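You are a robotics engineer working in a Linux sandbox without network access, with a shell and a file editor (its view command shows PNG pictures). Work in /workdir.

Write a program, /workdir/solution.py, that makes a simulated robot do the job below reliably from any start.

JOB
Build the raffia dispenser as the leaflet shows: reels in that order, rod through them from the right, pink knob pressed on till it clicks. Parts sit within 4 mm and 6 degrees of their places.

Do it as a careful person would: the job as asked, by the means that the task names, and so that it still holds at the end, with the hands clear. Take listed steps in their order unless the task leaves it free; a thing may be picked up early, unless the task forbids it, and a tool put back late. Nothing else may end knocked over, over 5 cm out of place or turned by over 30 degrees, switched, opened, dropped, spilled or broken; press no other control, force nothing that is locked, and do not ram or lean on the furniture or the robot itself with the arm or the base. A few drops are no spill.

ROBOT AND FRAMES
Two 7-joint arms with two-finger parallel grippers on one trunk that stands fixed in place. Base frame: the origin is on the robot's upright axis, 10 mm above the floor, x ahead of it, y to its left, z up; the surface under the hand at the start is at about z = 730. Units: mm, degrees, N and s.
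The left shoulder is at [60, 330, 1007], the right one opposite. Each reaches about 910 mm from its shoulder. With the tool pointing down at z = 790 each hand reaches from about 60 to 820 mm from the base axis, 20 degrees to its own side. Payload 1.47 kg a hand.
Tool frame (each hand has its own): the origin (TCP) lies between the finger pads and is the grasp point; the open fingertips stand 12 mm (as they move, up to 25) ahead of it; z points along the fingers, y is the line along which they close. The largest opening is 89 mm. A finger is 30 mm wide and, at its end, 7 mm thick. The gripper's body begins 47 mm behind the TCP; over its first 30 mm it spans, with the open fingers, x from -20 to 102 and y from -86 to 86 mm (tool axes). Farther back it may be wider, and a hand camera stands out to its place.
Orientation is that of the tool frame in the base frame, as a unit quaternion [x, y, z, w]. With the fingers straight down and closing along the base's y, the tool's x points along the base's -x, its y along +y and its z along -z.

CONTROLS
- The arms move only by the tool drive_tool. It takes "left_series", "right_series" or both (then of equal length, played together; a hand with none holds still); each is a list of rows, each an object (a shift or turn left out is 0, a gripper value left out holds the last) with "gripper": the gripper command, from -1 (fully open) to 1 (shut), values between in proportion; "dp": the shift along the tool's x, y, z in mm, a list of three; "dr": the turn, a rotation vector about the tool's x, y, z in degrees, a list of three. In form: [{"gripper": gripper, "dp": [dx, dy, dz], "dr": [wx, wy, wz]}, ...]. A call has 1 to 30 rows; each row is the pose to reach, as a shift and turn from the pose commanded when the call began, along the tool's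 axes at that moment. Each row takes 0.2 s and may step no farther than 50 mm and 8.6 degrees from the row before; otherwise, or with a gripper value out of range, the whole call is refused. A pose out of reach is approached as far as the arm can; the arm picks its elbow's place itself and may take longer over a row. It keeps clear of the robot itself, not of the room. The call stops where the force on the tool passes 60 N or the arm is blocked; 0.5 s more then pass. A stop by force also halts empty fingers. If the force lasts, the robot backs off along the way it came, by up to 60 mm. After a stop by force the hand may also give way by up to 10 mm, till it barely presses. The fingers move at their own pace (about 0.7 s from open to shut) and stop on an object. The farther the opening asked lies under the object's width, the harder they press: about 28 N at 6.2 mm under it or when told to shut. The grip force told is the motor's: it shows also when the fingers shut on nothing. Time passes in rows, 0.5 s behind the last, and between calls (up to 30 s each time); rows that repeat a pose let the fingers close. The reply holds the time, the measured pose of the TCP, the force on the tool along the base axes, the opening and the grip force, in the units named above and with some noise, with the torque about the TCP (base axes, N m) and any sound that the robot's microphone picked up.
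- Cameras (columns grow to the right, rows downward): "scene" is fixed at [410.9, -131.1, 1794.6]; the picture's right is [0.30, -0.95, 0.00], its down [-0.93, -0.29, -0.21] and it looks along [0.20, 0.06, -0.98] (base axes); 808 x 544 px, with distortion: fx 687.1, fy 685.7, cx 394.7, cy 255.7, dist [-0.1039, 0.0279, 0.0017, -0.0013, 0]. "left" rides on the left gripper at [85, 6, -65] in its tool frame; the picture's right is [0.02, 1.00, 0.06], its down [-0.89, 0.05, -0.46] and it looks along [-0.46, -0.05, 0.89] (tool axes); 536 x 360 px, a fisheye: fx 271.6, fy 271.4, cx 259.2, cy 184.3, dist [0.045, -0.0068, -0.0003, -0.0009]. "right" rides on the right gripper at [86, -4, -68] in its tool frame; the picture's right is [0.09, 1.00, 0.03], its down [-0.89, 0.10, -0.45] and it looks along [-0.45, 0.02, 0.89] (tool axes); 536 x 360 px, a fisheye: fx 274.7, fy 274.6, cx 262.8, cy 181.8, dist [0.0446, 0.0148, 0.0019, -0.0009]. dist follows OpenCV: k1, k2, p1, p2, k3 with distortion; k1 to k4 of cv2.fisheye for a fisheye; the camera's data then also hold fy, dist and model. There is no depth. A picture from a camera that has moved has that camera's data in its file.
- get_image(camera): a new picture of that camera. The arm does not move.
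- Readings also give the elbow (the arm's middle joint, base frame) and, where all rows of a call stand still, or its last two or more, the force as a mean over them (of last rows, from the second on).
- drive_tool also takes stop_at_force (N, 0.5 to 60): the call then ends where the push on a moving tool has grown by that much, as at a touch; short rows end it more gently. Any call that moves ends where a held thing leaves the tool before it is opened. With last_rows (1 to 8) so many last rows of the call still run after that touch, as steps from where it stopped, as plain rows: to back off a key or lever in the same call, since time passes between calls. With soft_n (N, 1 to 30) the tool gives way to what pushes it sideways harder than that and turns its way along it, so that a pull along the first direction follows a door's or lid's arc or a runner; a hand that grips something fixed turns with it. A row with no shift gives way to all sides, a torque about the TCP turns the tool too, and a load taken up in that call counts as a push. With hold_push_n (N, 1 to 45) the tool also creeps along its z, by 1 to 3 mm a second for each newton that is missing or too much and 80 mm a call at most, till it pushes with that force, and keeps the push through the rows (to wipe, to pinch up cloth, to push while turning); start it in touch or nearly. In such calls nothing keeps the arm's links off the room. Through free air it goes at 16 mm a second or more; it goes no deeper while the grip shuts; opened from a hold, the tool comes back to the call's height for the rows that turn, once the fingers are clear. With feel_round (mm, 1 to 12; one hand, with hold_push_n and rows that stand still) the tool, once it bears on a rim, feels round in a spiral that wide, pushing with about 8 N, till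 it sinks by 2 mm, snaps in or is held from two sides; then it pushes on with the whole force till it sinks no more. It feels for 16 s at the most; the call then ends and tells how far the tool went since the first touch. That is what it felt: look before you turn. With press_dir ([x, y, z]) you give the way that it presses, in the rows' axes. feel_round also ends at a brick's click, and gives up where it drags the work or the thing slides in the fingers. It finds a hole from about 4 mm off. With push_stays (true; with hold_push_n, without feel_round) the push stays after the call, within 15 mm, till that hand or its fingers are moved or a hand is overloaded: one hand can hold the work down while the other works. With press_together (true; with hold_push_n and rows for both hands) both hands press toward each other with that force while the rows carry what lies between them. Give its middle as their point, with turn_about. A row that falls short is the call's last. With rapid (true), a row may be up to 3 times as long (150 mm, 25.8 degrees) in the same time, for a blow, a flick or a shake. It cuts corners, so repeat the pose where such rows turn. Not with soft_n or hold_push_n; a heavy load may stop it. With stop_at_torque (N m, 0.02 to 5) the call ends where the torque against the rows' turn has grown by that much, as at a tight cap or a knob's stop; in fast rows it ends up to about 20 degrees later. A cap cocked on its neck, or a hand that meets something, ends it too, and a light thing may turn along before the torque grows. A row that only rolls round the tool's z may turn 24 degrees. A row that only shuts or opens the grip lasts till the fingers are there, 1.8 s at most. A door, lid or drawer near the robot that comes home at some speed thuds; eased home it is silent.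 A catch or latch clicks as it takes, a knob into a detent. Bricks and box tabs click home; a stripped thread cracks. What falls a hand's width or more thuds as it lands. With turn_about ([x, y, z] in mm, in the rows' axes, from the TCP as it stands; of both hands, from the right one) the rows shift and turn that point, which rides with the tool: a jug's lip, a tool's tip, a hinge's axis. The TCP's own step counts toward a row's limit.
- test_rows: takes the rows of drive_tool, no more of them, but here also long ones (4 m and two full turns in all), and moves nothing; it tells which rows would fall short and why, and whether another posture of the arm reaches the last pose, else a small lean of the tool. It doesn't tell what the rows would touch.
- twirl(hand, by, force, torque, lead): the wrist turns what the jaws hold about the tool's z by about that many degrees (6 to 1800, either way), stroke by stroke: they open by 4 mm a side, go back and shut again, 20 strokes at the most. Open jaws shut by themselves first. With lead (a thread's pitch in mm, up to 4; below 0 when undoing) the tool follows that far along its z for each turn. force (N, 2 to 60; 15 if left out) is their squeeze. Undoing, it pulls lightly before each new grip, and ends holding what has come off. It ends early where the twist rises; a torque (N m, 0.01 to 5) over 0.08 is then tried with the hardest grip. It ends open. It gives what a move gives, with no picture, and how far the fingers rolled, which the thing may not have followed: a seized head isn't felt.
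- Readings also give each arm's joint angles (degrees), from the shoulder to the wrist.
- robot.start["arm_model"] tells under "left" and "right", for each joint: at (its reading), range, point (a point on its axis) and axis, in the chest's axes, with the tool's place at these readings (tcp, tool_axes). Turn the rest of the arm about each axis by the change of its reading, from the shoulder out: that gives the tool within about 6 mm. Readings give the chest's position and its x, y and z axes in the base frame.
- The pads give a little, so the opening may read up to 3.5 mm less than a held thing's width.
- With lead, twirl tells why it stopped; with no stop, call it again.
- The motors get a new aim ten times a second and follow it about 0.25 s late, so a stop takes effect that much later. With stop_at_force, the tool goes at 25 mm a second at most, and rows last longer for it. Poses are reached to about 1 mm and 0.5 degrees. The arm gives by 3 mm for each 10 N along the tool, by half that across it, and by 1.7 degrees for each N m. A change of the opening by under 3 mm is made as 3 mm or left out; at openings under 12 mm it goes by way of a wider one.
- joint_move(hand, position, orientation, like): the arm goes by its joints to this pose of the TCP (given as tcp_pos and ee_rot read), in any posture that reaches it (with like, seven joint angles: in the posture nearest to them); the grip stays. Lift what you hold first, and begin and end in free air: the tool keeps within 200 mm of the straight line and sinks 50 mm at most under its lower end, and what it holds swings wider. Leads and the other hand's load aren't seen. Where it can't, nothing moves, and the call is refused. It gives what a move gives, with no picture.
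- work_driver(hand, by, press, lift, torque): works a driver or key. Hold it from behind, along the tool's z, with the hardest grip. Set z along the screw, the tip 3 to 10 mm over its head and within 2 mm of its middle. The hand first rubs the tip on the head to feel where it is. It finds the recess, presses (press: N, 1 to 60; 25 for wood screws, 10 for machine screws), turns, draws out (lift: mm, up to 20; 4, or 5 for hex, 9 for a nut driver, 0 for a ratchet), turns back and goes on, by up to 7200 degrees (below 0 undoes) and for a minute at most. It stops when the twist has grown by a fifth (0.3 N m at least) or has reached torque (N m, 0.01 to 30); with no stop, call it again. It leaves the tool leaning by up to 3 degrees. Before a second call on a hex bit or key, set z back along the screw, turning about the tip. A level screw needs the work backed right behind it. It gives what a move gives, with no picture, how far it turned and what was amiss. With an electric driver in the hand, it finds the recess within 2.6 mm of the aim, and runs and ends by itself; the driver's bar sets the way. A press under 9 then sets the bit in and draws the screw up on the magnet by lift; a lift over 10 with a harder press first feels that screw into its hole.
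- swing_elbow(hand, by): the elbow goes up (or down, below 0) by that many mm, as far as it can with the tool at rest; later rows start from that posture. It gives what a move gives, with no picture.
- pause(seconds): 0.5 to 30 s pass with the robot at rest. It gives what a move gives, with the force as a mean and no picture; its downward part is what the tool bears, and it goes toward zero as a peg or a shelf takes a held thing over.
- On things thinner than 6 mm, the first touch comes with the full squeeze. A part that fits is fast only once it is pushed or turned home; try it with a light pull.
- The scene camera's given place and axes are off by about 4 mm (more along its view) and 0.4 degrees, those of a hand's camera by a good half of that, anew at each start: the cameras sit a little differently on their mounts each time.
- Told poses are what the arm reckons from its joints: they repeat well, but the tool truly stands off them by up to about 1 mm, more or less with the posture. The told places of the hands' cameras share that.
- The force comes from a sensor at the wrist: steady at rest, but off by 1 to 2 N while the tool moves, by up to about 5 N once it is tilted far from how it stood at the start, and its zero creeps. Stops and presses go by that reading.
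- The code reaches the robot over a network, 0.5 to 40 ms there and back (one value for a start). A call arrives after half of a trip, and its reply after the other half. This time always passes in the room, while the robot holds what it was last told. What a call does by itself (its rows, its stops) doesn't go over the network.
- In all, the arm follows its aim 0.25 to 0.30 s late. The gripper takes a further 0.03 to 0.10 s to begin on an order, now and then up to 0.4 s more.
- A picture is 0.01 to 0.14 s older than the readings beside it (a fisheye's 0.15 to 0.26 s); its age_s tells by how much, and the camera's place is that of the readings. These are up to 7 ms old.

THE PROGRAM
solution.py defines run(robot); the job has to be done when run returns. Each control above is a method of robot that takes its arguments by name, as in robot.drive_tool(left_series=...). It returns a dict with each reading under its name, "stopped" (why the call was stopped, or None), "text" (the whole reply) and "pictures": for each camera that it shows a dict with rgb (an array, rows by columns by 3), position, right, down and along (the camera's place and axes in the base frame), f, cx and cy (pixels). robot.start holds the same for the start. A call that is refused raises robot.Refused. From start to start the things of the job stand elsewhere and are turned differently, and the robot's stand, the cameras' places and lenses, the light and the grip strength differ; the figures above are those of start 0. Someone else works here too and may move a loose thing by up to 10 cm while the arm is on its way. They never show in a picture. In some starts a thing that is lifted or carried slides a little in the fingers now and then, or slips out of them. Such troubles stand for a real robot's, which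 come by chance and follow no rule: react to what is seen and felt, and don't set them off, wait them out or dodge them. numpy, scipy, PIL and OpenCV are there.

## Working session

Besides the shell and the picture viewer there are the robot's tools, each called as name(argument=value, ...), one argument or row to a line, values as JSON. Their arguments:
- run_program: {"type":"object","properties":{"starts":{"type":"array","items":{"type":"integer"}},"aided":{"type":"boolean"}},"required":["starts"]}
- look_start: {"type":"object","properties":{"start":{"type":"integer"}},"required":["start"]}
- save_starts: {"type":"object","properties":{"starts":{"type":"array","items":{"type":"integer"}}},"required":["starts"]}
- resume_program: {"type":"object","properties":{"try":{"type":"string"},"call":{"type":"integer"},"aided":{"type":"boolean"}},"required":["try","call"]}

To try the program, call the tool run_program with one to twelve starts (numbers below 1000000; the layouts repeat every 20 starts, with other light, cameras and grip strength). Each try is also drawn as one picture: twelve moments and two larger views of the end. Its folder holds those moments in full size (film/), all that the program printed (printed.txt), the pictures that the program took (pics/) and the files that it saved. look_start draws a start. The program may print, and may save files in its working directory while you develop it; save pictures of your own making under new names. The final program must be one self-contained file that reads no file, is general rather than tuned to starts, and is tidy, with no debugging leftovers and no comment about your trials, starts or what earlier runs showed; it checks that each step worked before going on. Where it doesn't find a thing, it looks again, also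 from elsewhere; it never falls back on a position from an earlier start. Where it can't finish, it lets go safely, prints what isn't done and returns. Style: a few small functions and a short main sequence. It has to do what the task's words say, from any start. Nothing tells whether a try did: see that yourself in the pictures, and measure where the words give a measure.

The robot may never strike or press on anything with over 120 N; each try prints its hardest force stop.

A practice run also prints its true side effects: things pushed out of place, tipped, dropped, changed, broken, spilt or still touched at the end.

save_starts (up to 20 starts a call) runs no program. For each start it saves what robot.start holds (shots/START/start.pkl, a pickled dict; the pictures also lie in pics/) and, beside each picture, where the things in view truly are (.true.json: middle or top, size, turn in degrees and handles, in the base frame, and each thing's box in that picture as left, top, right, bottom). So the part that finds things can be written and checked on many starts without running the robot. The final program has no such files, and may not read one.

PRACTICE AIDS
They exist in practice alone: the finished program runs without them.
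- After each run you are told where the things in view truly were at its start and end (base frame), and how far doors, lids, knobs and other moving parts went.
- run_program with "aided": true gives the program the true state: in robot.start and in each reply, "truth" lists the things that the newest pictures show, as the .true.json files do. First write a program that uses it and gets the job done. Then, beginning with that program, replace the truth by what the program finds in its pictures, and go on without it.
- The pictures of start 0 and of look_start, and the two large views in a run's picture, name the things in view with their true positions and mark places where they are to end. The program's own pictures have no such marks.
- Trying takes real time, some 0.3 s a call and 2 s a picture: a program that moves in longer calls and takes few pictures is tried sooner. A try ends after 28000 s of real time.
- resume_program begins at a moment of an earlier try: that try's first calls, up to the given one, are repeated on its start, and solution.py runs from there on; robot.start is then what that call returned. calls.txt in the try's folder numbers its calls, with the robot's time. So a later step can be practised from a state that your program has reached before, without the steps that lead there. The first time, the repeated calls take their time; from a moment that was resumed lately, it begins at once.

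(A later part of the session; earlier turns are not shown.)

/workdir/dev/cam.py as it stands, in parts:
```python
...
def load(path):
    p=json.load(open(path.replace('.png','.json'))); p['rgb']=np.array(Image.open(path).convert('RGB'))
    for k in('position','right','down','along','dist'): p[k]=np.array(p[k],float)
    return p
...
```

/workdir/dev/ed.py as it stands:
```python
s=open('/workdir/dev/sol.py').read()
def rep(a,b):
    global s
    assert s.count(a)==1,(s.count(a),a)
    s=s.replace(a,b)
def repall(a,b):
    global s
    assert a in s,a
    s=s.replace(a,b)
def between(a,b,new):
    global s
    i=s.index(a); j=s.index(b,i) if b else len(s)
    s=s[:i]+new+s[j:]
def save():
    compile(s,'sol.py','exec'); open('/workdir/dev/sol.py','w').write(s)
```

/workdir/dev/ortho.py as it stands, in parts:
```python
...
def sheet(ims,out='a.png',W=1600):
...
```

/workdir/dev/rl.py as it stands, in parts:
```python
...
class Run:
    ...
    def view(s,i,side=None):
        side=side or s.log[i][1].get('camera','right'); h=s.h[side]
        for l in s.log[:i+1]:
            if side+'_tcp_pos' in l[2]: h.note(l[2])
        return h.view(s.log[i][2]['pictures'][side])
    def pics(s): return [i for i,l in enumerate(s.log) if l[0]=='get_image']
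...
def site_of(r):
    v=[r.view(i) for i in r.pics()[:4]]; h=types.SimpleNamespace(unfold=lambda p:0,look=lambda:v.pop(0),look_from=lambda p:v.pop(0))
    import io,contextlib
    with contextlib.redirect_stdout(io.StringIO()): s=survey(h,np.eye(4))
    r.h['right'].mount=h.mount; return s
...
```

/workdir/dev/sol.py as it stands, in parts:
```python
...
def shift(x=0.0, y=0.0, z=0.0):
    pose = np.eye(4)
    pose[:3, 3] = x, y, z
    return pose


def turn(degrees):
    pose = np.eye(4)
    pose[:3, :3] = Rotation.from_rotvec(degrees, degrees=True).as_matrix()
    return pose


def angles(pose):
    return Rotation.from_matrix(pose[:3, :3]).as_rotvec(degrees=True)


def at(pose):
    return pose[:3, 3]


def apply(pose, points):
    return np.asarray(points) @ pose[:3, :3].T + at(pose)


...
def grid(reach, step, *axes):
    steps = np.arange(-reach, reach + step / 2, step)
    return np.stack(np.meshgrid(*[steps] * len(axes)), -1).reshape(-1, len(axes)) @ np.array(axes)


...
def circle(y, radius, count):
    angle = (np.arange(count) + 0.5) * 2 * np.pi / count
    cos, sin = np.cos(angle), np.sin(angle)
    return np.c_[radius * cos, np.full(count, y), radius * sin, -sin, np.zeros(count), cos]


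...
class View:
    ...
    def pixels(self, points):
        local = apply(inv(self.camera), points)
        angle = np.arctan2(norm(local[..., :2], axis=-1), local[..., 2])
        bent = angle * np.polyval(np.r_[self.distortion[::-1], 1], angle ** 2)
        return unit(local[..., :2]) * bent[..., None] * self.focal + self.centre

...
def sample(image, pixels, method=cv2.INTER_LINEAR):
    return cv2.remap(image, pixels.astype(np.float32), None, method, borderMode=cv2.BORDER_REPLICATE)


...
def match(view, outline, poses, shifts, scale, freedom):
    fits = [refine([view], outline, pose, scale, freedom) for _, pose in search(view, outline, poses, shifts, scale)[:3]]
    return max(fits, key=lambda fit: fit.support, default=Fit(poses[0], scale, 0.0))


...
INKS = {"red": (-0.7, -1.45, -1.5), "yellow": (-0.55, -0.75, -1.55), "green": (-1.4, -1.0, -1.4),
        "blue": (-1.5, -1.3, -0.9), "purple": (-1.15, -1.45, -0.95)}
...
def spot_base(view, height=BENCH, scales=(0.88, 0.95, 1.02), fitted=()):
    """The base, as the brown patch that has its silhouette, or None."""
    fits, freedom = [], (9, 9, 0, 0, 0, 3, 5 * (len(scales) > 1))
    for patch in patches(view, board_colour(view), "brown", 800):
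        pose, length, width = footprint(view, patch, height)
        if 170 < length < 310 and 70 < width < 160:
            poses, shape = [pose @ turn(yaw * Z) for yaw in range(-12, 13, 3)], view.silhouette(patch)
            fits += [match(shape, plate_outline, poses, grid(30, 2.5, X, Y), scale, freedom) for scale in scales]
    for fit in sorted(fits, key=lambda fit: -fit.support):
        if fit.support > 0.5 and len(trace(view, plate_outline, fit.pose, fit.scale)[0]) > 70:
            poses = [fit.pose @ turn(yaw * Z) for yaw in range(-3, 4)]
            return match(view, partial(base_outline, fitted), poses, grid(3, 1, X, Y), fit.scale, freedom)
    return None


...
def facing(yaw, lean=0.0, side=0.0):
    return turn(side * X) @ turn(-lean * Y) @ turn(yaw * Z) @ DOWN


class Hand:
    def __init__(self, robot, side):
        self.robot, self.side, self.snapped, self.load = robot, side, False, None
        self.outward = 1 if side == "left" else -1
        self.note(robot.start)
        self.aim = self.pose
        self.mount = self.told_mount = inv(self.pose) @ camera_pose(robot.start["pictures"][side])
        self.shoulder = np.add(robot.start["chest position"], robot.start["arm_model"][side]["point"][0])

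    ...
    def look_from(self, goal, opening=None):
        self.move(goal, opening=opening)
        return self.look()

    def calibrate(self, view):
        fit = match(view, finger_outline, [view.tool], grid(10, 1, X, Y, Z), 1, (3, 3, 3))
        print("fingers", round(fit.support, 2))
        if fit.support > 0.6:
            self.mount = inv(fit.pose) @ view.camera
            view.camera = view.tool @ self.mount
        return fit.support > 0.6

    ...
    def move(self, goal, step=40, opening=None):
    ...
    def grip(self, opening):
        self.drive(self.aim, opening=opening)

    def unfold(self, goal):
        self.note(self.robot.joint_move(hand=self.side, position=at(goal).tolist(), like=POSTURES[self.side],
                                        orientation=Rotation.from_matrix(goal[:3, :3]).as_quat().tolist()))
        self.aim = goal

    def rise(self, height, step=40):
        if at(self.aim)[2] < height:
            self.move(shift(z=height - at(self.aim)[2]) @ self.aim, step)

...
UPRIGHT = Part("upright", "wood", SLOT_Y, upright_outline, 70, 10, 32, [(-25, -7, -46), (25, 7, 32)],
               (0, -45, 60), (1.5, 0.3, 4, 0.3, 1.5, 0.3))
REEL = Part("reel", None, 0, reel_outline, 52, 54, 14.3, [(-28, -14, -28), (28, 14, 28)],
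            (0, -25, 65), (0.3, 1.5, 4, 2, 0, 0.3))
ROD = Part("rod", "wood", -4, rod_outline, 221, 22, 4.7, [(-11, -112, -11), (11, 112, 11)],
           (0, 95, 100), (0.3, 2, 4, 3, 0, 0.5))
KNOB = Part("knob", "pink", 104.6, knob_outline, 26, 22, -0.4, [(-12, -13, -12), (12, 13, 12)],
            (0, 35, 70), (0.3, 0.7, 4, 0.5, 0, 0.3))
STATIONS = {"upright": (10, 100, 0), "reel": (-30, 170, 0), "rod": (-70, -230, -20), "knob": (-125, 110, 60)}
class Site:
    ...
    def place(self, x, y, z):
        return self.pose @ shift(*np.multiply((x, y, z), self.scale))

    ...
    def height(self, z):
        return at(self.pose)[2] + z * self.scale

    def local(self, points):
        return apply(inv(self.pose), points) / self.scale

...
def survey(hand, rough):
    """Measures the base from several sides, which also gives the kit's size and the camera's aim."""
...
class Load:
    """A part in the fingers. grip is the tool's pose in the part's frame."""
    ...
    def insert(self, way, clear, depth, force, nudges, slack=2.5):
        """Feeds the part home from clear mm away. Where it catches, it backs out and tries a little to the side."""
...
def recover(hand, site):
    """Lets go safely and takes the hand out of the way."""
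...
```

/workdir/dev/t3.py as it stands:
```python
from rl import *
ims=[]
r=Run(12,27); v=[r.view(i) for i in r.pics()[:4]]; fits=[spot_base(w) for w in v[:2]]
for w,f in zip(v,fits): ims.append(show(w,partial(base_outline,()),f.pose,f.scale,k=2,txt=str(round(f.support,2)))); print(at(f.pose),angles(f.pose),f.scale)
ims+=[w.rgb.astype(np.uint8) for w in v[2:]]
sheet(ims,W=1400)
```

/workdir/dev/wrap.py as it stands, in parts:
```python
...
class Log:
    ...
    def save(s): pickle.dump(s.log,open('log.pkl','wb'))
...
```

View /workdir/dev/a.png

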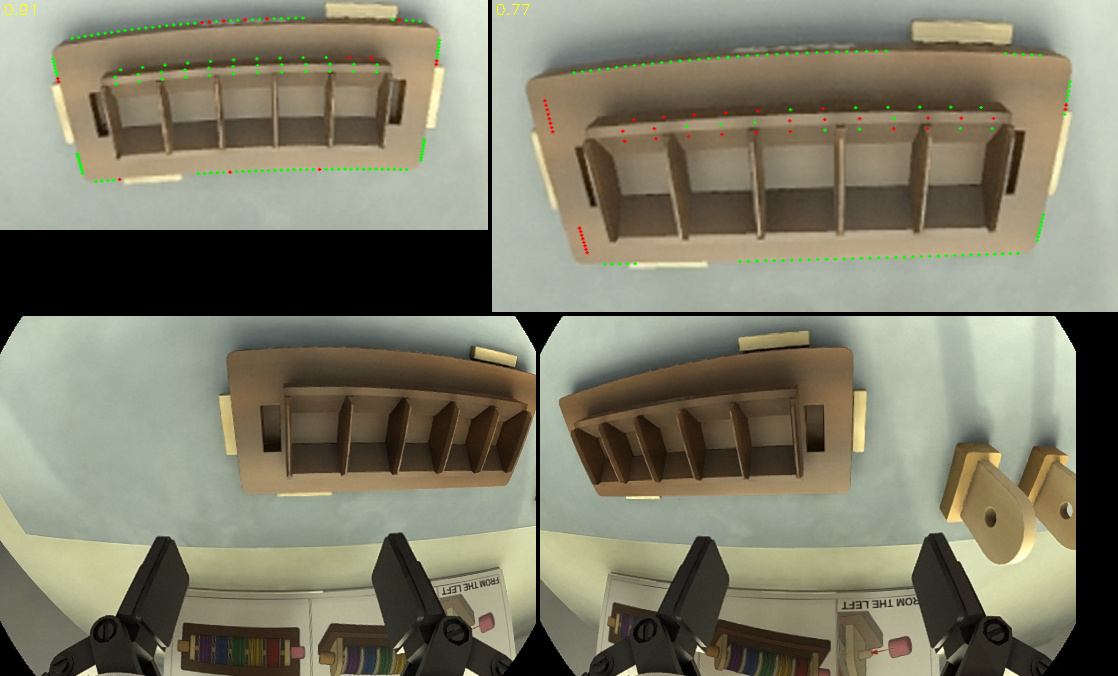

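```bash
cd /workdir/dev; cat > t6.py <<'E'
from rl import *
ims=[]
for k,i0,name in (39,54,'upright'),(22,151,'blue'),(22,242,'knob'):
    r=Run(12,k); P=[i for i in r.pics() if i>i0][:2]
    for i in P:
        v=r.view(i); ims.append(v.rgb.astype(np.uint8))
    print(P,[t for t in r.log[P[0]][2]['truth'] if name in t['name']])
sheet(ims,W=1620)
E
python t6.py | grep -v fingers; sed -n '/#151 /,/#175 /p' ../runs/012_start22/out.txt | sed 's/ j\[[^]]*\]//g' | cut -c1-120
```

```text
[59, 62] [{'name': 'dispenser upright', 'centre': [668.0, -10.0, 773.0], 'size': [47.0, 10.0, 73.0], 'yaw': -179.0, 'tilt': 106, 'foot_top_z': [759.0, 788.0]}, {'name': 'dispenser upright', 'centre': [632.0, -255.0, 799.0], 'size': [47.0, 10.0, 73.0], 'yaw': -179.0, 'tilt': 0, 'foot_top_z': [762.0, 836.0]}]
[156, 159] [{'name': 'blue raffia reel', 'centre': [424.0, -79.0, 773.0], 'size': [52.0, 52.0, 25.0], 'yaw': -176.0, 'tilt': 90, 'foot_top_z': [743.0, 804.0]}]
[250, 253] [{'name': 'end knob', 'centre': [467.0, 37.0, 757.0], 'size': [21.0, 21.0, 23.0], 'yaw': 90.0, 'tilt': 90, 'foot_top_z': [744.0, 771.0]}]
  #151 drive t196.3 r [433.3,-103.3,880.2] F[0.4,0.4,-0.5] o0.0 g16.5 stopped in row 5 (right hand): the held thing left
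RETRY reel the part slipped out of the fingers
  #152 drive t197.6 r [433.0,-103.3,925.7] F[0.0,-0.1,-0.6] o0.0 g16.4 
  #153 joint t199.8 r [395.8,-237.5,993.2] F[-0.2,0.2,-0.5] o0.0 g16.3 
  #154 drive t201.6 r [458.2,-15.9,944.3] F[0.4,0.0,-0.5] o88.7 g0.1 
  #156 pic right
  spot reel [-73.64 110.2   14.33] 0.71 51
  #157 drive t206.2 r [424.1,-104.6,851.4] F[-0.1,0.1,-0.6] o77.6 g0.1 
  #159 pic right
close reel [-72.38 110.82  14.14] [ 0.    0.   -2.98] 0.76
  #160 drive t208.8 r [423.7,-79.0,831.3] F[0.0,-0.9,-0.7] o77.6 g0.1 
  #161 drive t209.9 r [424.0,-78.2,798.2] F[0.0,-0.1,-0.2] o77.6 g0.1 
  #162 drive t211.3 r [423.4,-78.9,785.9] F[-0.1,-0.3,0.1] o77.6 g0.0 
  #163 drive t212.9 r [423.6,-79.0,786.1] F[-0.2,-0.2,-0.3] o52.7 g27.4 
  #165 pic right
gripped reel [ 0.21 -1.24 -2.07] [ 2.09 -0.   -0.03] 0.71
  #166 drive t215.9 r [423.5,-79.0,803.7] F[0.1,0.0,-0.7] o52.7 g28.0 
  #167 drive t217.2 r [423.3,-78.9,880.8] F[-0.3,-0.4,-0.3] o52.7 g27.7 
  #168 drive t219.2 r [509.1,-206.8,880.3] F[-0.1,-0.3,-0.5] o52.7 g27.8 
  #170 pic right
held reel [ 0.08 -0.07 -0.  ] [ 0.04 -0.   -0.  ] 0.75
held reel [ 0.09 -0.02  0.04] [ 0.01  0.   -0.  ] 0.76
follow [0.24 0.13 0.  ] -0.05 0.85
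  #171 drive t221.7 r [509.4,-206.5,866.5] F[-0.1,0.0,-0.5] o52.7 g27.1 
  #172 drive t227.0 r [509.2,-206.3,802.8] F[0.1,-0.2,0.3] o52.7 g26.8 stopped in row 22 (right hand): the force on the 
insert reel [0. 0. 0.] 0.2
  #173 drive t227.9 r [509.1,-206.3,802.7] F[0.1,-0.1,-0.3] o67.7 g0.0 
  #174 drive t229.1 r [508.7,-206.6,886.8] F[0.0,0.0,-0.9] o67.7 g0.0 
  #176 pic right
check reel [ 0.02 -0.33  0.66] [-0.32 -0.   -0.01] 0.74
KEEP 6 176
  #177 drive t233.6 r [458.6,-16.4,944.6] F[0.0,-0.2,-0.7] o88.4 g0.1 
  #179 pic right
  spot reel [-125.79  310.33   14.4 ] 0.72 50
  #180 drive t238.1 r [353.0,82.9,851.3] F[-0.2,-0.4,-0.2] o77.6 g0.0 
  #182 pic right
close reel [-125.2   310.24   14.56] [0.  0.  0.2] 0.66
  #183 drive t240.4 r [351.6,107.5,830.7] F[0.6,-0.1,-0.4] o77.6 g0.1 
  #184 drive t241.6 r [351.5,106.3,797.8] F[0.0,0.0,-0.5] o77.6 g0.1 
  #185 drive t242.7 r [351.3,107.1,786.6] F[0.0,-0.4,-0.2] o77.6 g0.2 
  #186 drive t244.4 r [351.3,106.7,787.0] F[-0.4,-0.1,-0.3] o52.0 g27.8 
  #188 pic right
gripped reel [ 0.15 -0.51 -0.89] [ 0.55 -0.   -0.03] 0.68
  #189 drive t247.3 r [351.2,106.4,804.6] F[-0.1,-0.3,-0.6] o52.0 g27.9 
  #190 drive t248.7 r [352.0,106.7,881.2] F[-0.1,-0.3,-0.7] o52.0 g27.6 
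  #191 drive t252.4 r [513.2,-234.7,881.0] F[0.1,-0.3,-0.4] o52.0 g27.3 
  #193 pic right
held reel [0.1  0.11 0.1 ] [-0.07  0.   -0.  ] 0.74
held reel [ 0.11 -0.16  0.14] [ 1.3  -0.   -0.03] 0.67
follow [-0.09  0.61  0.  ] 0.09 0.88
  #194 drive t254.9 r [512.5,-234.1,866.4] F[0.1,-0.4,-0.2] o52.0 g27.8 
  #195 drive t260.2 r [513.2,-235.5,802.8] F[-0.3,-0.4,-0.5] o52.0 g27.4 stopped in row 22 (right hand): the force on th
insert reel [0. 0. 0.] 0.2
  #196 drive t261.1 r [513.2,-235.5,802.8] F[0.1,-0.2,-0.5] o68.0 g0.0 
  #197 drive t262.3 r [513.1,-235.5,885.9] F[0.0,-0.6,-0.4] o68.0 g0.1 
  #199 pic right
check reel [0.34 0.14 0.41] [-0.07  0.    0.06] 0.8
KEEP 7 199
  #200 drive t264.6 r [513.3,-235.0,887.7] F[-0.1,-0.4,-0.2] o68.0 g0.1 
  #201 drive t267.2 r [463.4,-403.9,943.7] F[-0.4,0.1,0.0] o88.7 g0.0 
  #203 pic right
  spot rod [-126.39 -262.97    4.56] 0.69 219
  #204 drive t271.1 r [414.9,-448.2,878.0] F[0.1,-0.3,-0.3] o46.1 g0.1 
  #206 pic right
close rod [-125.75 -262.53    4.32] [0. 0. 0.] 0.88
  #207 drive t274.0 r [425.9,-542.5,822.2] F[-0.3,0.2,-0.2] o46.1 g0.0 
  #208 drive t275.3 r [426.9,-541.4,789.8] F[-0.2,0.0,-0.3] o46.1 g0.1 
  #209 drive t276.5 r [427.0,-541.2,778.6] F[0.0,-0.2,-0.2] o46.1 g0.1 
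  #210 drive t277.6 r [426.8,-541.9,778.4] F[-0.1,0.2,-0.1] o21.2 g28.1 
  #212 pic right
gripped rod [-1.01 -0.44 -0.9 ] [-0.45  0.01  0.75] 0.92
  #213 drive t280.5 r [426.3,-541.6,796.4] F[0.1,-0.1,-0.9] o21.2 g27.4 
  #214 drive t281.5 r [426.3,-541.6,815.0] F[0.2,0.0,-0.9] o21.2 g27.9 
  #215 drive t283.4 r [542.1,-486.6,814.8] F[-0.2,-0.5,-0.4] o21.2 g27.9 
  #217 pic right
held rod [ 0.14 -1.77  0.5 ] [ 0.74 -0.   -0.07] 0.86
held rod [ 0.13 -2.37  0.14] [ 0.82  0.   -0.07] 0.88
  #218 drive t286.2 r [540.2,-473.6,805.2] F[0.4,0.1,-0.6] o21.2 g27.5 
  #219 drive t294.6 r [517.3,-276.2,805.4] F[0.7,-2.4,0.3] o21.2 g28.5 
insert rod [0. 0. 0.] -1.4
  #220 drive t295.6 r [517.1,-275.2,805.4] F[0.0,-0.4,-0.7] o35.6 g0.0 
  #221 drive t296.9 r [516.8,-274.6,886.9] F[0.0,0.2,-0.6] o35.6 g0.1 
  #223 pic right
check rod [0. 0. 0.] [ 0.  0. -0.] 0.0
  #224 drive t302.8 r [525.8,-264.2,886.4] F[-0.3,0.3,-0.5] o88.7 g0.0 
  #226 pic right
follow [0.01 1.08 0.  ] 0.29 0.93
check rod [-0.47  0.02  0.01] [-0.03 -0.   -0.01] 0.95
KEEP 8 226
  #227 drive t307.3 r [533.3,-405.0,895.9] F[-0.7,-0.1,-0.5] o0.0 g22.4 
  #228 drive t311.4 l [371.3,-82.6,944.9] F[0.1,0.3,0.1] o88.7 g0.0 
  #230 pic left
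  spot knob [-125.98   72.42   -0.46] 0.66 25
  #231 drive t315.1 l [372.1,-93.3,851.4] F[0.1,0.4,0.0] o46.1 g0.0 
  #233 pic left
close knob [-125.59   70.46   -0.46] [ 0.    0.   -0.41] 0.77
  #234 drive t317.7 l [377.1,-129.7,826.1] F[0.2,0.1,0.1] o46.1 g0.0 
  #235 drive t318.8 l [376.9,-129.4,793.1] F[0.1,0.5,0.1] o46.1 g0.1 
  #236 drive t320.0 l [377.2,-128.9,781.4] F[0.2,0.4,0.1] o46.1 g0.1 
  #237 drive t321.1 l [377.6,-128.7,781.7] F[1.4,0.5,1.1] o21.2 g27.6 
  #239 pic left
gripped knob [-0.18  0.36 -1.52] [-0.04 -0.   -0.01] 0.78
  #240 drive t324.0 l [377.4,-128.9,799.0] F[0.2,0.4,-0.1] o21.2 g24.5 
  #241 drive t325.2 l [377.2,-129.1,886.8] F[0.0,0.3,-0.3] o21.2 g27.8 
  #242 drive t328.4 l [430.7,-67.4,890.5] F[0.0,0.3,-0.1] o0.0 g22.7 heard: thud | stopped in row 12 (left hand): the he
RETRY knob the part slipped out of the fingers
  #243 drive t329.7 l [430.4,-67.5,925.6] F[0.1,0.3,0.0] o0.0 g23.3 
  #244 joint t334.0 l [344.0,195.8,993.1] F[0.1,0.1,0.1] o0.0 g22.1 
  #245 drive t334.9 r [533.2,-404.0,925.7] F[-0.3,-0.4,-0.7] o0.0 g23.1 
  #246 joint t336.5 r [396.0,-235.9,993.6] F[-0.3,0.1,-0.9] o0.0 g23.0 
  #247 drive t339.6 r [533.4,-403.8,895.8] F[-0.3,0.4,-1.0] o0.0 g22.2 
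  #248 drive t342.1 l [372.9,-83.4,945.2] F[0.0,0.4,0.3] o88.7 g0.1 
  #250 pic left
  spot knob [-12.71 221.77  -0.36] 0.37 31
  #251 drive t345.2 l [464.3,63.4,851.5] F[0.2,-0.2,0.3] o46.1 g0.2 
  #253 pic left
close knob [-16.17 216.45  -0.4 ] [ 0.    0.   -1.85] 0.41
  #254 drive t347.5 l [464.4,63.9,887.3] F[0.0,0.1,0.0] o46.1 g0.0 
  #255 drive t349.1 l [372.4,-83.5,944.0] F[0.1,0.3,0.3] o88.7 g0.0 
  #257 pic left
  spot knob [-12.95 226.26  -0.43] 0.47 30
  #258 drive t352.2 l [463.3,67.6,851.2] F[0.0,-0.2,0.1] o46.4 g0.2 
  #260 pic left
close knob [-16.14 216.94  -0.49] [ 0.    0.   -1.92] 0.39
RETRY knob the pink knob is nowhere to be seen
  #261 drive t354.7 l [463.0,68.0,851.0] F[-0.1,0.3,0.0] o60.5 g0.1 
  #262 drive t356.3 l [464.1,67.7,925.5] F[0.1,0.0,0.0] o60.5 g0.0 
  #263 joint t358.6 l [344.0,195.7,993.6] F[0.1,0.0,0.2] o60.5 g0.1 
  #264 drive t359.7 r [533.1,-404.1,925.9] F[-0.2,0.2,-0.5] o0.0 g22.9 
  #265 joint t361.5 r [395.5,-235.2,993.7] F[0.2,-0.1,-0.5] o0.0 g22.6 
  #266 drive t364.4 r [533.5,-404.4,897.0] F[0.1,0.1,-0.6] o0.0 g22.8 
  #267 drive t367.4 l [373.0,-82.7,944.8] F[-0.3,0.2,-0.1] o88.7 g0.1 
  #269 pic left
  spot knob [-13.31 220.47  -0.34] 0.37 28
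  #270 drive t371.3 l [463.7,62.3,850.8] F[0.1,0.3,0.1] o46.4 g0.0 
  #272 pic left
close knob [-16.14 215.39  -0.35] [ 0.    0.   -1.63] 0.45
  #273 drive t373.6 l [463.9,62.0,886.9] F[-0.2,0.1,-0.1] o46.4 g0.1 
  #274 drive t375.1 l [372.7,-83.0,945.2] F[0.0,0.0,-0.2] o88.7 g0.1 
  #276 pic left
  spot knob [-12.83 225.6   -0.41] 0.44 29
  #277 drive t378.3 l [463.1,67.1,850.5] F[-0.1,-0.1,0.0] o46.1 g0.1 
  #279 pic left
close knob [-15.85 219.63  -0.37] [ 0.    0.   -1.51] 0.39
RETRY knob the pink knob is nowhere to be seen
  #280 drive t380.8 l [463.3,67.2,851.0] F[-0.1,0.1,0.1] o59.9 g0.1 
  #281 drive t382.3 l [463.2,67.4,925.4] F[-0.3,0.0,-0.1] o59.9 g0.1 
  #282 joint t384.6 l [342.9,195.4,992.9] F[-0.2,0.0,-0.1] o59.9 g0.1 
  #283 drive t385.6 r [533.1,-404.3,925.0] F[0.0,0.1,-0.2] o0.0 g23.0 
  #284 joint t387.4 r [396.0,-235.7,993.5] F[0.4,0.0,-0.1] o0.0 g22.9 
  #285 drive t390.4 r [533.2,-404.3,896.2] F[0.2,-0.3,-0.2] o0.0 g21.8 
  #286 drive t393.3 l [372.4,-82.8,944.6] F[-0.4,0.0,0.0] o88.7 g0.1 
  #288 pic left
  spot knob [-13.04 221.46  -0.37] 0.35 30
  #289 drive t397.2 l [464.3,62.7,851.4] F[-0.4,-0.1,0.0] o45.5 g0.1 
  #291 pic left
close knob [-16.16 216.01  -0.41] [ 0.    0.   -1.37] 0.39
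  #292 drive t400.3 l [463.9,63.3,886.5] F[-0.3,0.1,0.0] o45.5 g0.0 
  #293 drive t401.8 l [372.6,-82.7,943.9] F[0.1,-0.1,-0.2] o88.7 g0.1 
  #295 pic left
  spot knob [-13.24 221.47  -0.38] 0.33 30
  #296 drive t405.0 l [464.1,63.0,851.0] F[-0.4,0.1,0.1] o45.5 g0.1 
  #298 pic left
close knob [-16.07 216.57  -0.47] [ 0.    0.   -1.41] 0.43
RETRY knob the pink knob is nowhere to be seen
  #299 drive t407.5 l [464.2,63.3,851.1] F[-0.4,0.1,0.1] o59.6 g0.1 
  #300 drive t409.1 l [463.9,63.2,925.7] F[-0.3,0.0,0.1] o59.6 g0.1 
  #301 joint t411.4 l [343.0,195.2,992.1] F[-0.3,-0.4,0.1] o59.6 g0.0 
  #302 drive t412.3 r [533.3,-404.5,925.5] F[0.0,0.1,-0.4] o0.0 g22.9 
  #303 joint t414.3 r [396.2,-235.8,993.6] F[-0.3,0.1,-0.4] o0.0 g22.6 
```

View /workdir/dev/a.png

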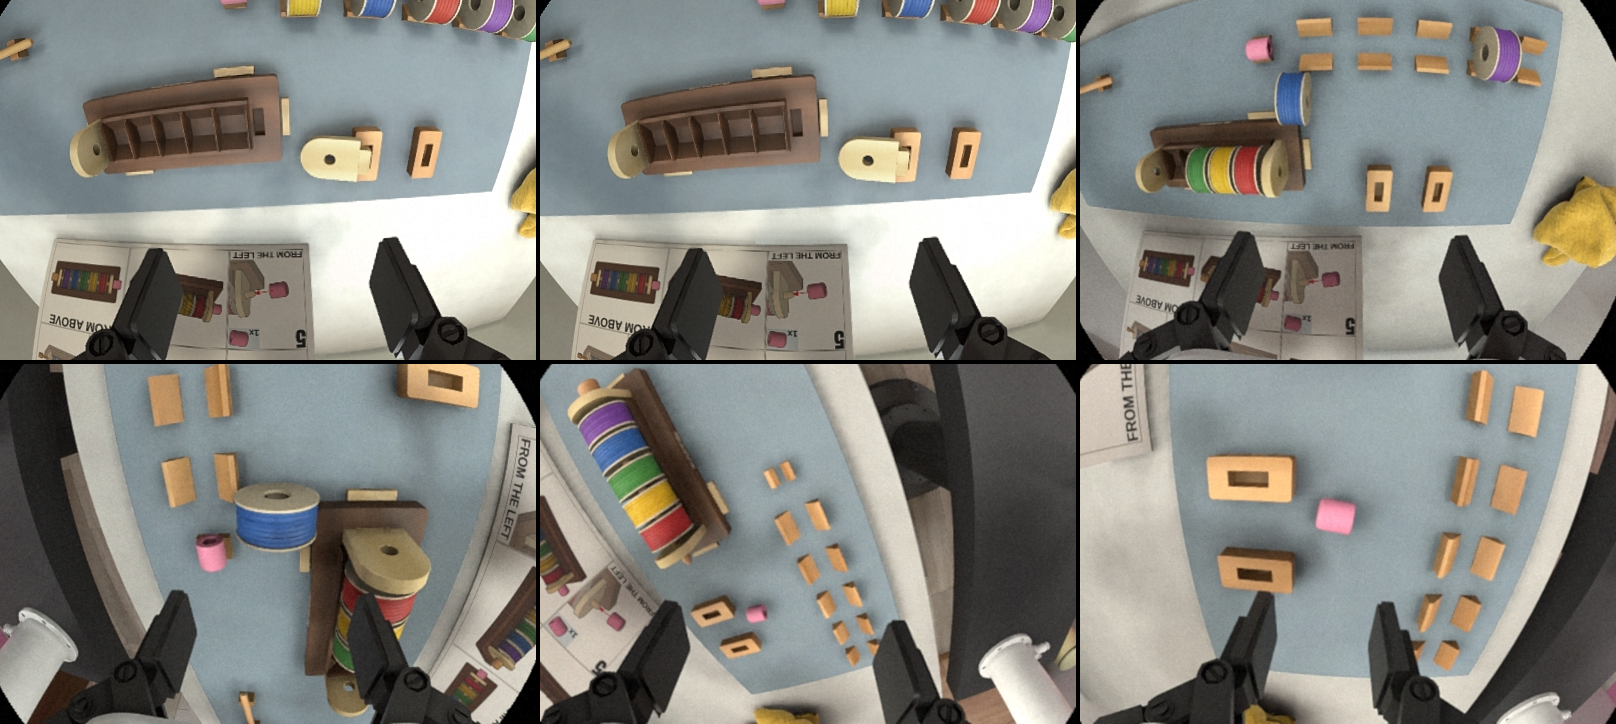

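```bash
cd /workdir/dev
cat > t6.py <<'E'
from rl import *
r=Run(12,22); site=site_of(r)
print([t['centre'] for i in r.pics() if i>242 for t in r.log[i][2]['truth'] if 'knob' in t['name']][::3])
print(r.log[0][2]['arm_model']['right']['range'])
def orth(v,z,xr,yr,k=5):
    Yg,Xg=np.meshgrid(np.arange(yr[1],yr[0],-1/k),np.arange(xr[1],xr[0],-1/k))
    im=sample(v.rgb,v.pixels(apply(site.pose,np.stack([Xg,Yg,0*Xg+z],-1)*site.scale)),cv2.INTER_CUBIC).clip(0,255).astype(np.uint8)
    for x in range(xr[0],xr[1],10):
        cv2.putText(im,str(x),(0,int((xr[1]-x)*k)+3),0,.35,(0,0,255))
        for y in range(yr[0],yr[1],10): cv2.circle(im,(int((yr[1]-y)*k),int((xr[1]-x)*k)),1,(0,0,255),-1)
    for y in range(yr[0],yr[1],20): cv2.putText(im,str(y),(int((yr[1]-y)*k)-10,10),0,.35,(0,0,255))
    print(site.local(at(v.camera))); return im
sheet([orth(r.view(250),-15.4,(-170,-80),(50,220),4),orth(r.view(253),-15.4,(10,90),(170,300),4),orth(r.view(206),-15.4,(-160,-90),(-380,-140),4),orth(r.view(159),-15.4,(-110,0),(30,150),4)],W=1500)
E
python t6.py | grep -v fingers; grep -rh -i "fall short\|would" ../runs/00[1-8]*/printed.txt | head -5 | cut -c1-400
```

```text
[[467.0, 37.0, 757.0], [467.0, 37.0, 757.0], [467.0, 37.0, 757.0], [467.0, 37.0, 757.0]]
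[[-175.0, 175.0], [-116.0, 118.0], [-175.0, 175.0], [-3.0, 181.0], [-175.0, 175.0], [-95.0, 178.0], [-175.0, 175.0]]
[-170.22   34.45  261.19]
[-15.77 162.5  164.83]
[-123.06 -178.33  192.23]
[-68.08 174.07 163.76]
```

View /workdir/dev/a.png

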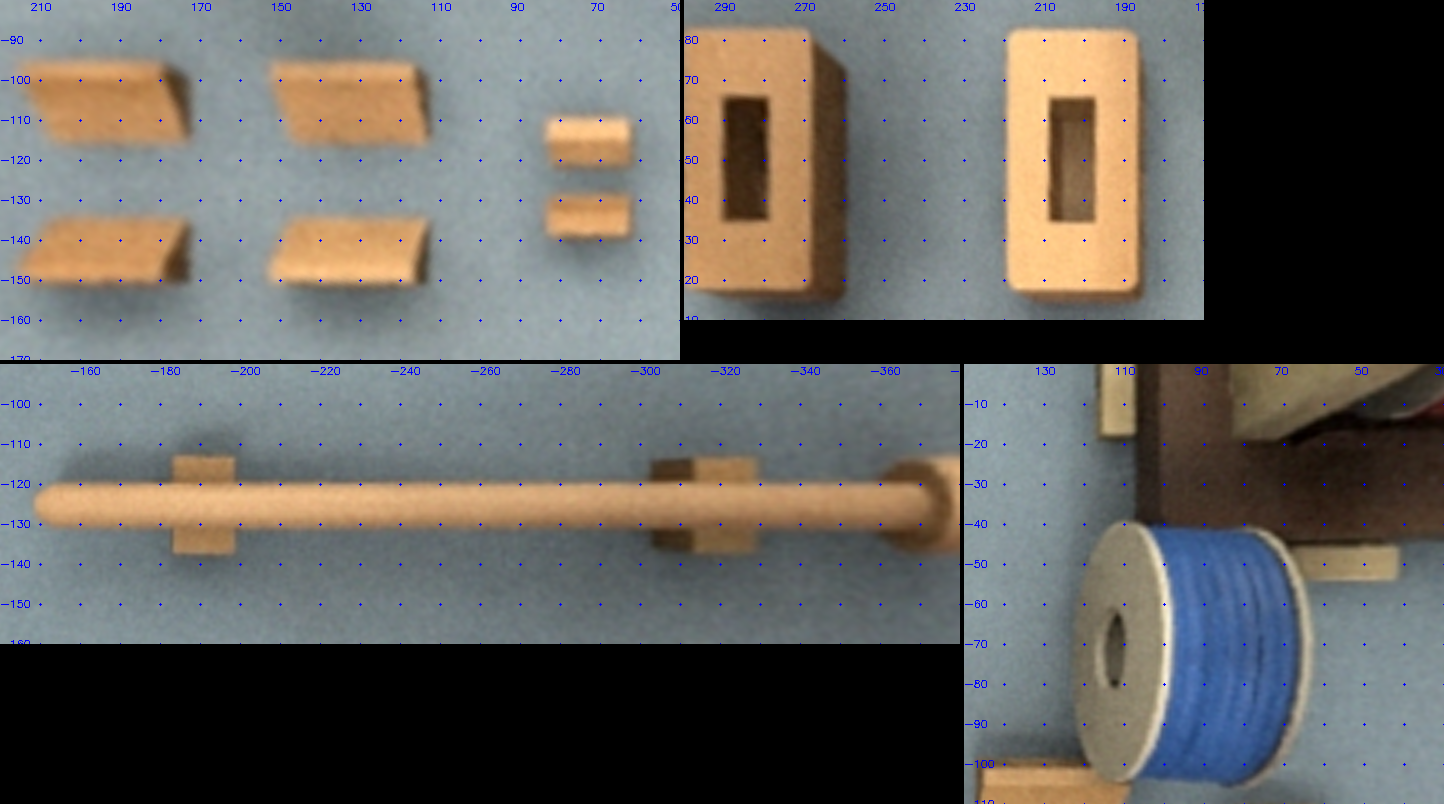

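```bash
cd /workdir; wc -l dev/sol.py; cp dev/sol.py dev/sol_v4.py; cp solution.py dev/main_wrapper.py
cat > solution.py <<'E'
import sys,pickle,traceback; sys.path.insert(0,'/workdir/dev')
from sol import *
def run(robot):
    R=Hand(robot,'right'); R.unfold(shift(450,-330,950)@facing(0))
    for k,goals in enumerate(([shift(450,-330,800)@facing(-90,0,60),shift(450,-100,830)@facing(-90,0,-30)],[shift(950,-330,800)@facing(-90,-50,0)],[shift(450,-330,800)@facing(100)])):
        rows=[R.rows(g,1)[0] for g in goals]
        r=robot.test_rows(right_series=rows); print(list(r) if not k else '',r.get('stopped'),r['text'][:700])
E
```

```text
805 dev/sol.py
```

run_program(
  starts=[10],
  aided=true,
)

```text
start 10: the program ran to its end; ended at 4 s after 4 calls; force stops 0; side effects: none; picture: runs/013_start10/film.png
truly, at the start (base frame, mm): dispenser upright middle [468.0, 7.0, 795.0], turned -179.0 degrees; dispenser upright middle [466.0, 77.0, 795.0], turned -179.0 degrees; red raffia reel middle [308.0, 50.0, 784.0], turned -165.0 degrees; yellow raffia reel middle [311.0, -63.0, 784.0], turned -165.0 degrees; green raffia reel middle [305.0, 162.0, 784.0], turned -165.0 degrees; blue raffia reel middle [309.0, -6.0, 784.0], turned -165.0 degrees; purple raffia reel middle [307.0, 106.0, 784.0], turned -165.0 degrees; dispenser rod middle [320.0, -430.0, 775.0], turned -41.0 degrees; end knob middle [312.0, -117.0, 770.0], turned -89.0 degrees; dispenser base middle [430.0, -181.0, 774.0], turned -89.0 degrees; raffia dispenser project board middle [393.0, -182.0, 760.0], turned -89.0 degrees; raffia dispenser leaflet middle [679.0, -68.0, 881.0], turned -90.0 degrees; yellow t-shirt middle [521.0, 377.0, 783.0], its own corners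 (two of the hem, then the upper outer ends) [[461.0, 351.0, 749.0], [511.0, 400.0, 749.0], [627.0, 369.0, 749.0], [546.0, 339.0, 749.0]], the middle of its top edge [537.0, 356.0, 825.0], 17% lying open
truly, at the end (base frame, mm): dispenser upright middle [468.0, 7.0, 795.0], turned -179.0 degrees; dispenser upright middle [466.0, 77.0, 795.0], turned -179.0 degrees; red raffia reel middle [308.0, 50.0, 784.0], turned -165.0 degrees; yellow raffia reel middle [311.0, -63.0, 784.0], turned -165.0 degrees; green raffia reel middle [305.0, 162.0, 784.0], turned -165.0 degrees; blue raffia reel middle [309.0, -6.0, 784.0], turned -165.0 degrees; purple raffia reel middle [307.0, 106.0, 784.0], turned -165.0 degrees; dispenser rod middle [320.0, -430.0, 775.0], turned -41.0 degrees; end knob middle [312.0, -117.0, 770.0], turned -89.0 degrees; dispenser base middle [430.0, -181.0, 774.0], turned -89.0 degrees; raffia dispenser project board middle [393.0, -182.0, 760.0], turned -89.0 degrees; raffia dispenser leaflet middle [679.0, -68.0, 881.0], turned -90.0 degrees; yellow t-shirt middle [521.0, 377.0, 783.0], its own corners (two of the hem, then the upper outer ends) [[461.0, 351.0, 749.0], [511.0, 400.0, 749.0], [627.0, 369.0, 749.0], [546.0, 339.0, 749.0]], the middle of its top edge [537.0, 356.0, 825.0], 17% lying open
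['stopped', 'text', 'every row is in reach', 'truth', 'pictures'] None every row is in reach
 None right hand would fall short: row 1 (row 1: the arm is stretched; short by 290.0 mm and 55.0 degrees; no clear posture reaches the last pose from here)
 None right hand would fall short: row 1 (row 1: joint 2, 7 at its end (1 is at the shoulder); short by 72.0 mm and 48.0 degrees; another posture of the arm reaches the last pose)
```

```bash
cd /workdir; cat > solution.py <<'E'
import sys,pickle,traceback; sys.path.insert(0,'/workdir/dev')
import sol
from sol import *
from wrap import Log,restore
def main(robot):
    right, left = Hand(robot, "right"), Hand(robot, "left")
    first = right.view(robot.start["pictures"]["right"]); right.calibrate(first)
    rough = spot_base(first).pose
    left.unfold(shift(320, at(rough)[1] + 600, 1060) @ facing(30))
    site = survey(right, rough); rng=np.random.default_rng(int(at(rough)[0]*100))
    for part,name in [(KNOB,'knob'),(UPRIGHT,'upright')]+[(REEL._replace(colour=c),c) for c in rng.permutation(list(INKS))[:3]]+[(UPRIGHT,'upright'),(ROD,'rod')]:
        try:
            if part is KNOB:
                g=sol.grips; sol.grips=lambda s,p:[shift(y=-8)@facing(-90)@shift(z=-20.5)]; STATIONS['knob']=(-60,110,0)
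                try: load=Load(right,site,part._replace(aside=(0,-30,70)))
                finally: sol.grips=g
            else: load=Load(right,site,part)
            right.rise(at(load.home)[2]+(35 if part is ROD else 80))
            a=site.local(at(right.aim)); b={'upright':(0,-60),'reel':(-10,rng.uniform(-60,250)),'knob':(-20,170),'rod':(-20,-340)}[part.name]; f=rng.uniform(.5,1) if part.name!='upright' else rng.uniform(0,.7)
            p=site.place(*(a[:2]*(1-f)+np.multiply(b,f)),a[2])
            tilt=rng.uniform(-1,1,3)*({'rod':(0,0,20),'knob':(10,0,60)}.get(part.name,(38,5,25)))
            if part is KNOB and rng.random()<.6: tilt[0]=50; p=shift(z=-35)@p
            right.move(shift(*at(p))@turn(tilt[2]*Z)@turn(tilt*(1,1,0))@turn(angles(right.aim)))
            right.grip(89); right.load=None; right.rise(site.height(150))
            right.look_from(site.place(-20,site.local(at(p))[1]*.8,200)@facing(0,5))
            T=[t for t in robot.last['truth'] if name in t['name'] and 'shirt' not in t['name']]
            t=min(T,key=lambda t:norm((t['centre']-at(p))[:2])); print('DROP',name,robot.n,t)
            c=site.local(t['centre'])+rng.uniform(-12,12,3)
            for f in (0,20,0),(0,12,33),(-90,20,25),(-90,20,-12):
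                right.look_from(site.place(min(c[0],80),c[1],0)@facing(*f)@shift(z=-140))
        except (Failure,ValueError) as e: print('SKIP',e); recover(right,site)
def run(robot):
    robot=Log(robot); out=sys.stdout; sys.stdout=open('out.txt','w')
    try: main(robot)
    except Exception: print(traceback.format_exc()[-300:],file=out)
    finally: robot.save(); sys.stdout.close(); sys.stdout=out
E
cd dev; cat > e.py <<'E'
from ed import *
rep("""            poses = [fit.pose @ turn(yaw * Z) for yaw in range(-3, 4)]
            return match(view, partial(base_outline, fitted), poses, grid(3, 1, X, Y), fit.scale, freedom)
""","""            poses = [fit.pose @ turn(yaw * Z) for yaw in range(-2, 3)]
            sizes = fit.scale * np.linspace(0.94, 1.06, 7) if len(scales) > 1 else scales
            return max((match(view, partial(base_outline, fitted), poses, grid(8, 1, X, Y), size, freedom)
                        for size in sizes), key=lambda fit: fit.support)
""")
save()
E
python e.py; python t3.py | grep -v fingers
```

```text
[ 521.14 -220.22  762.  ] [0.   0.   0.11] 0.9536825266882566
[ 521.   -220.14  762.  ] [0.   0.   0.07] 0.9460553399519651
```

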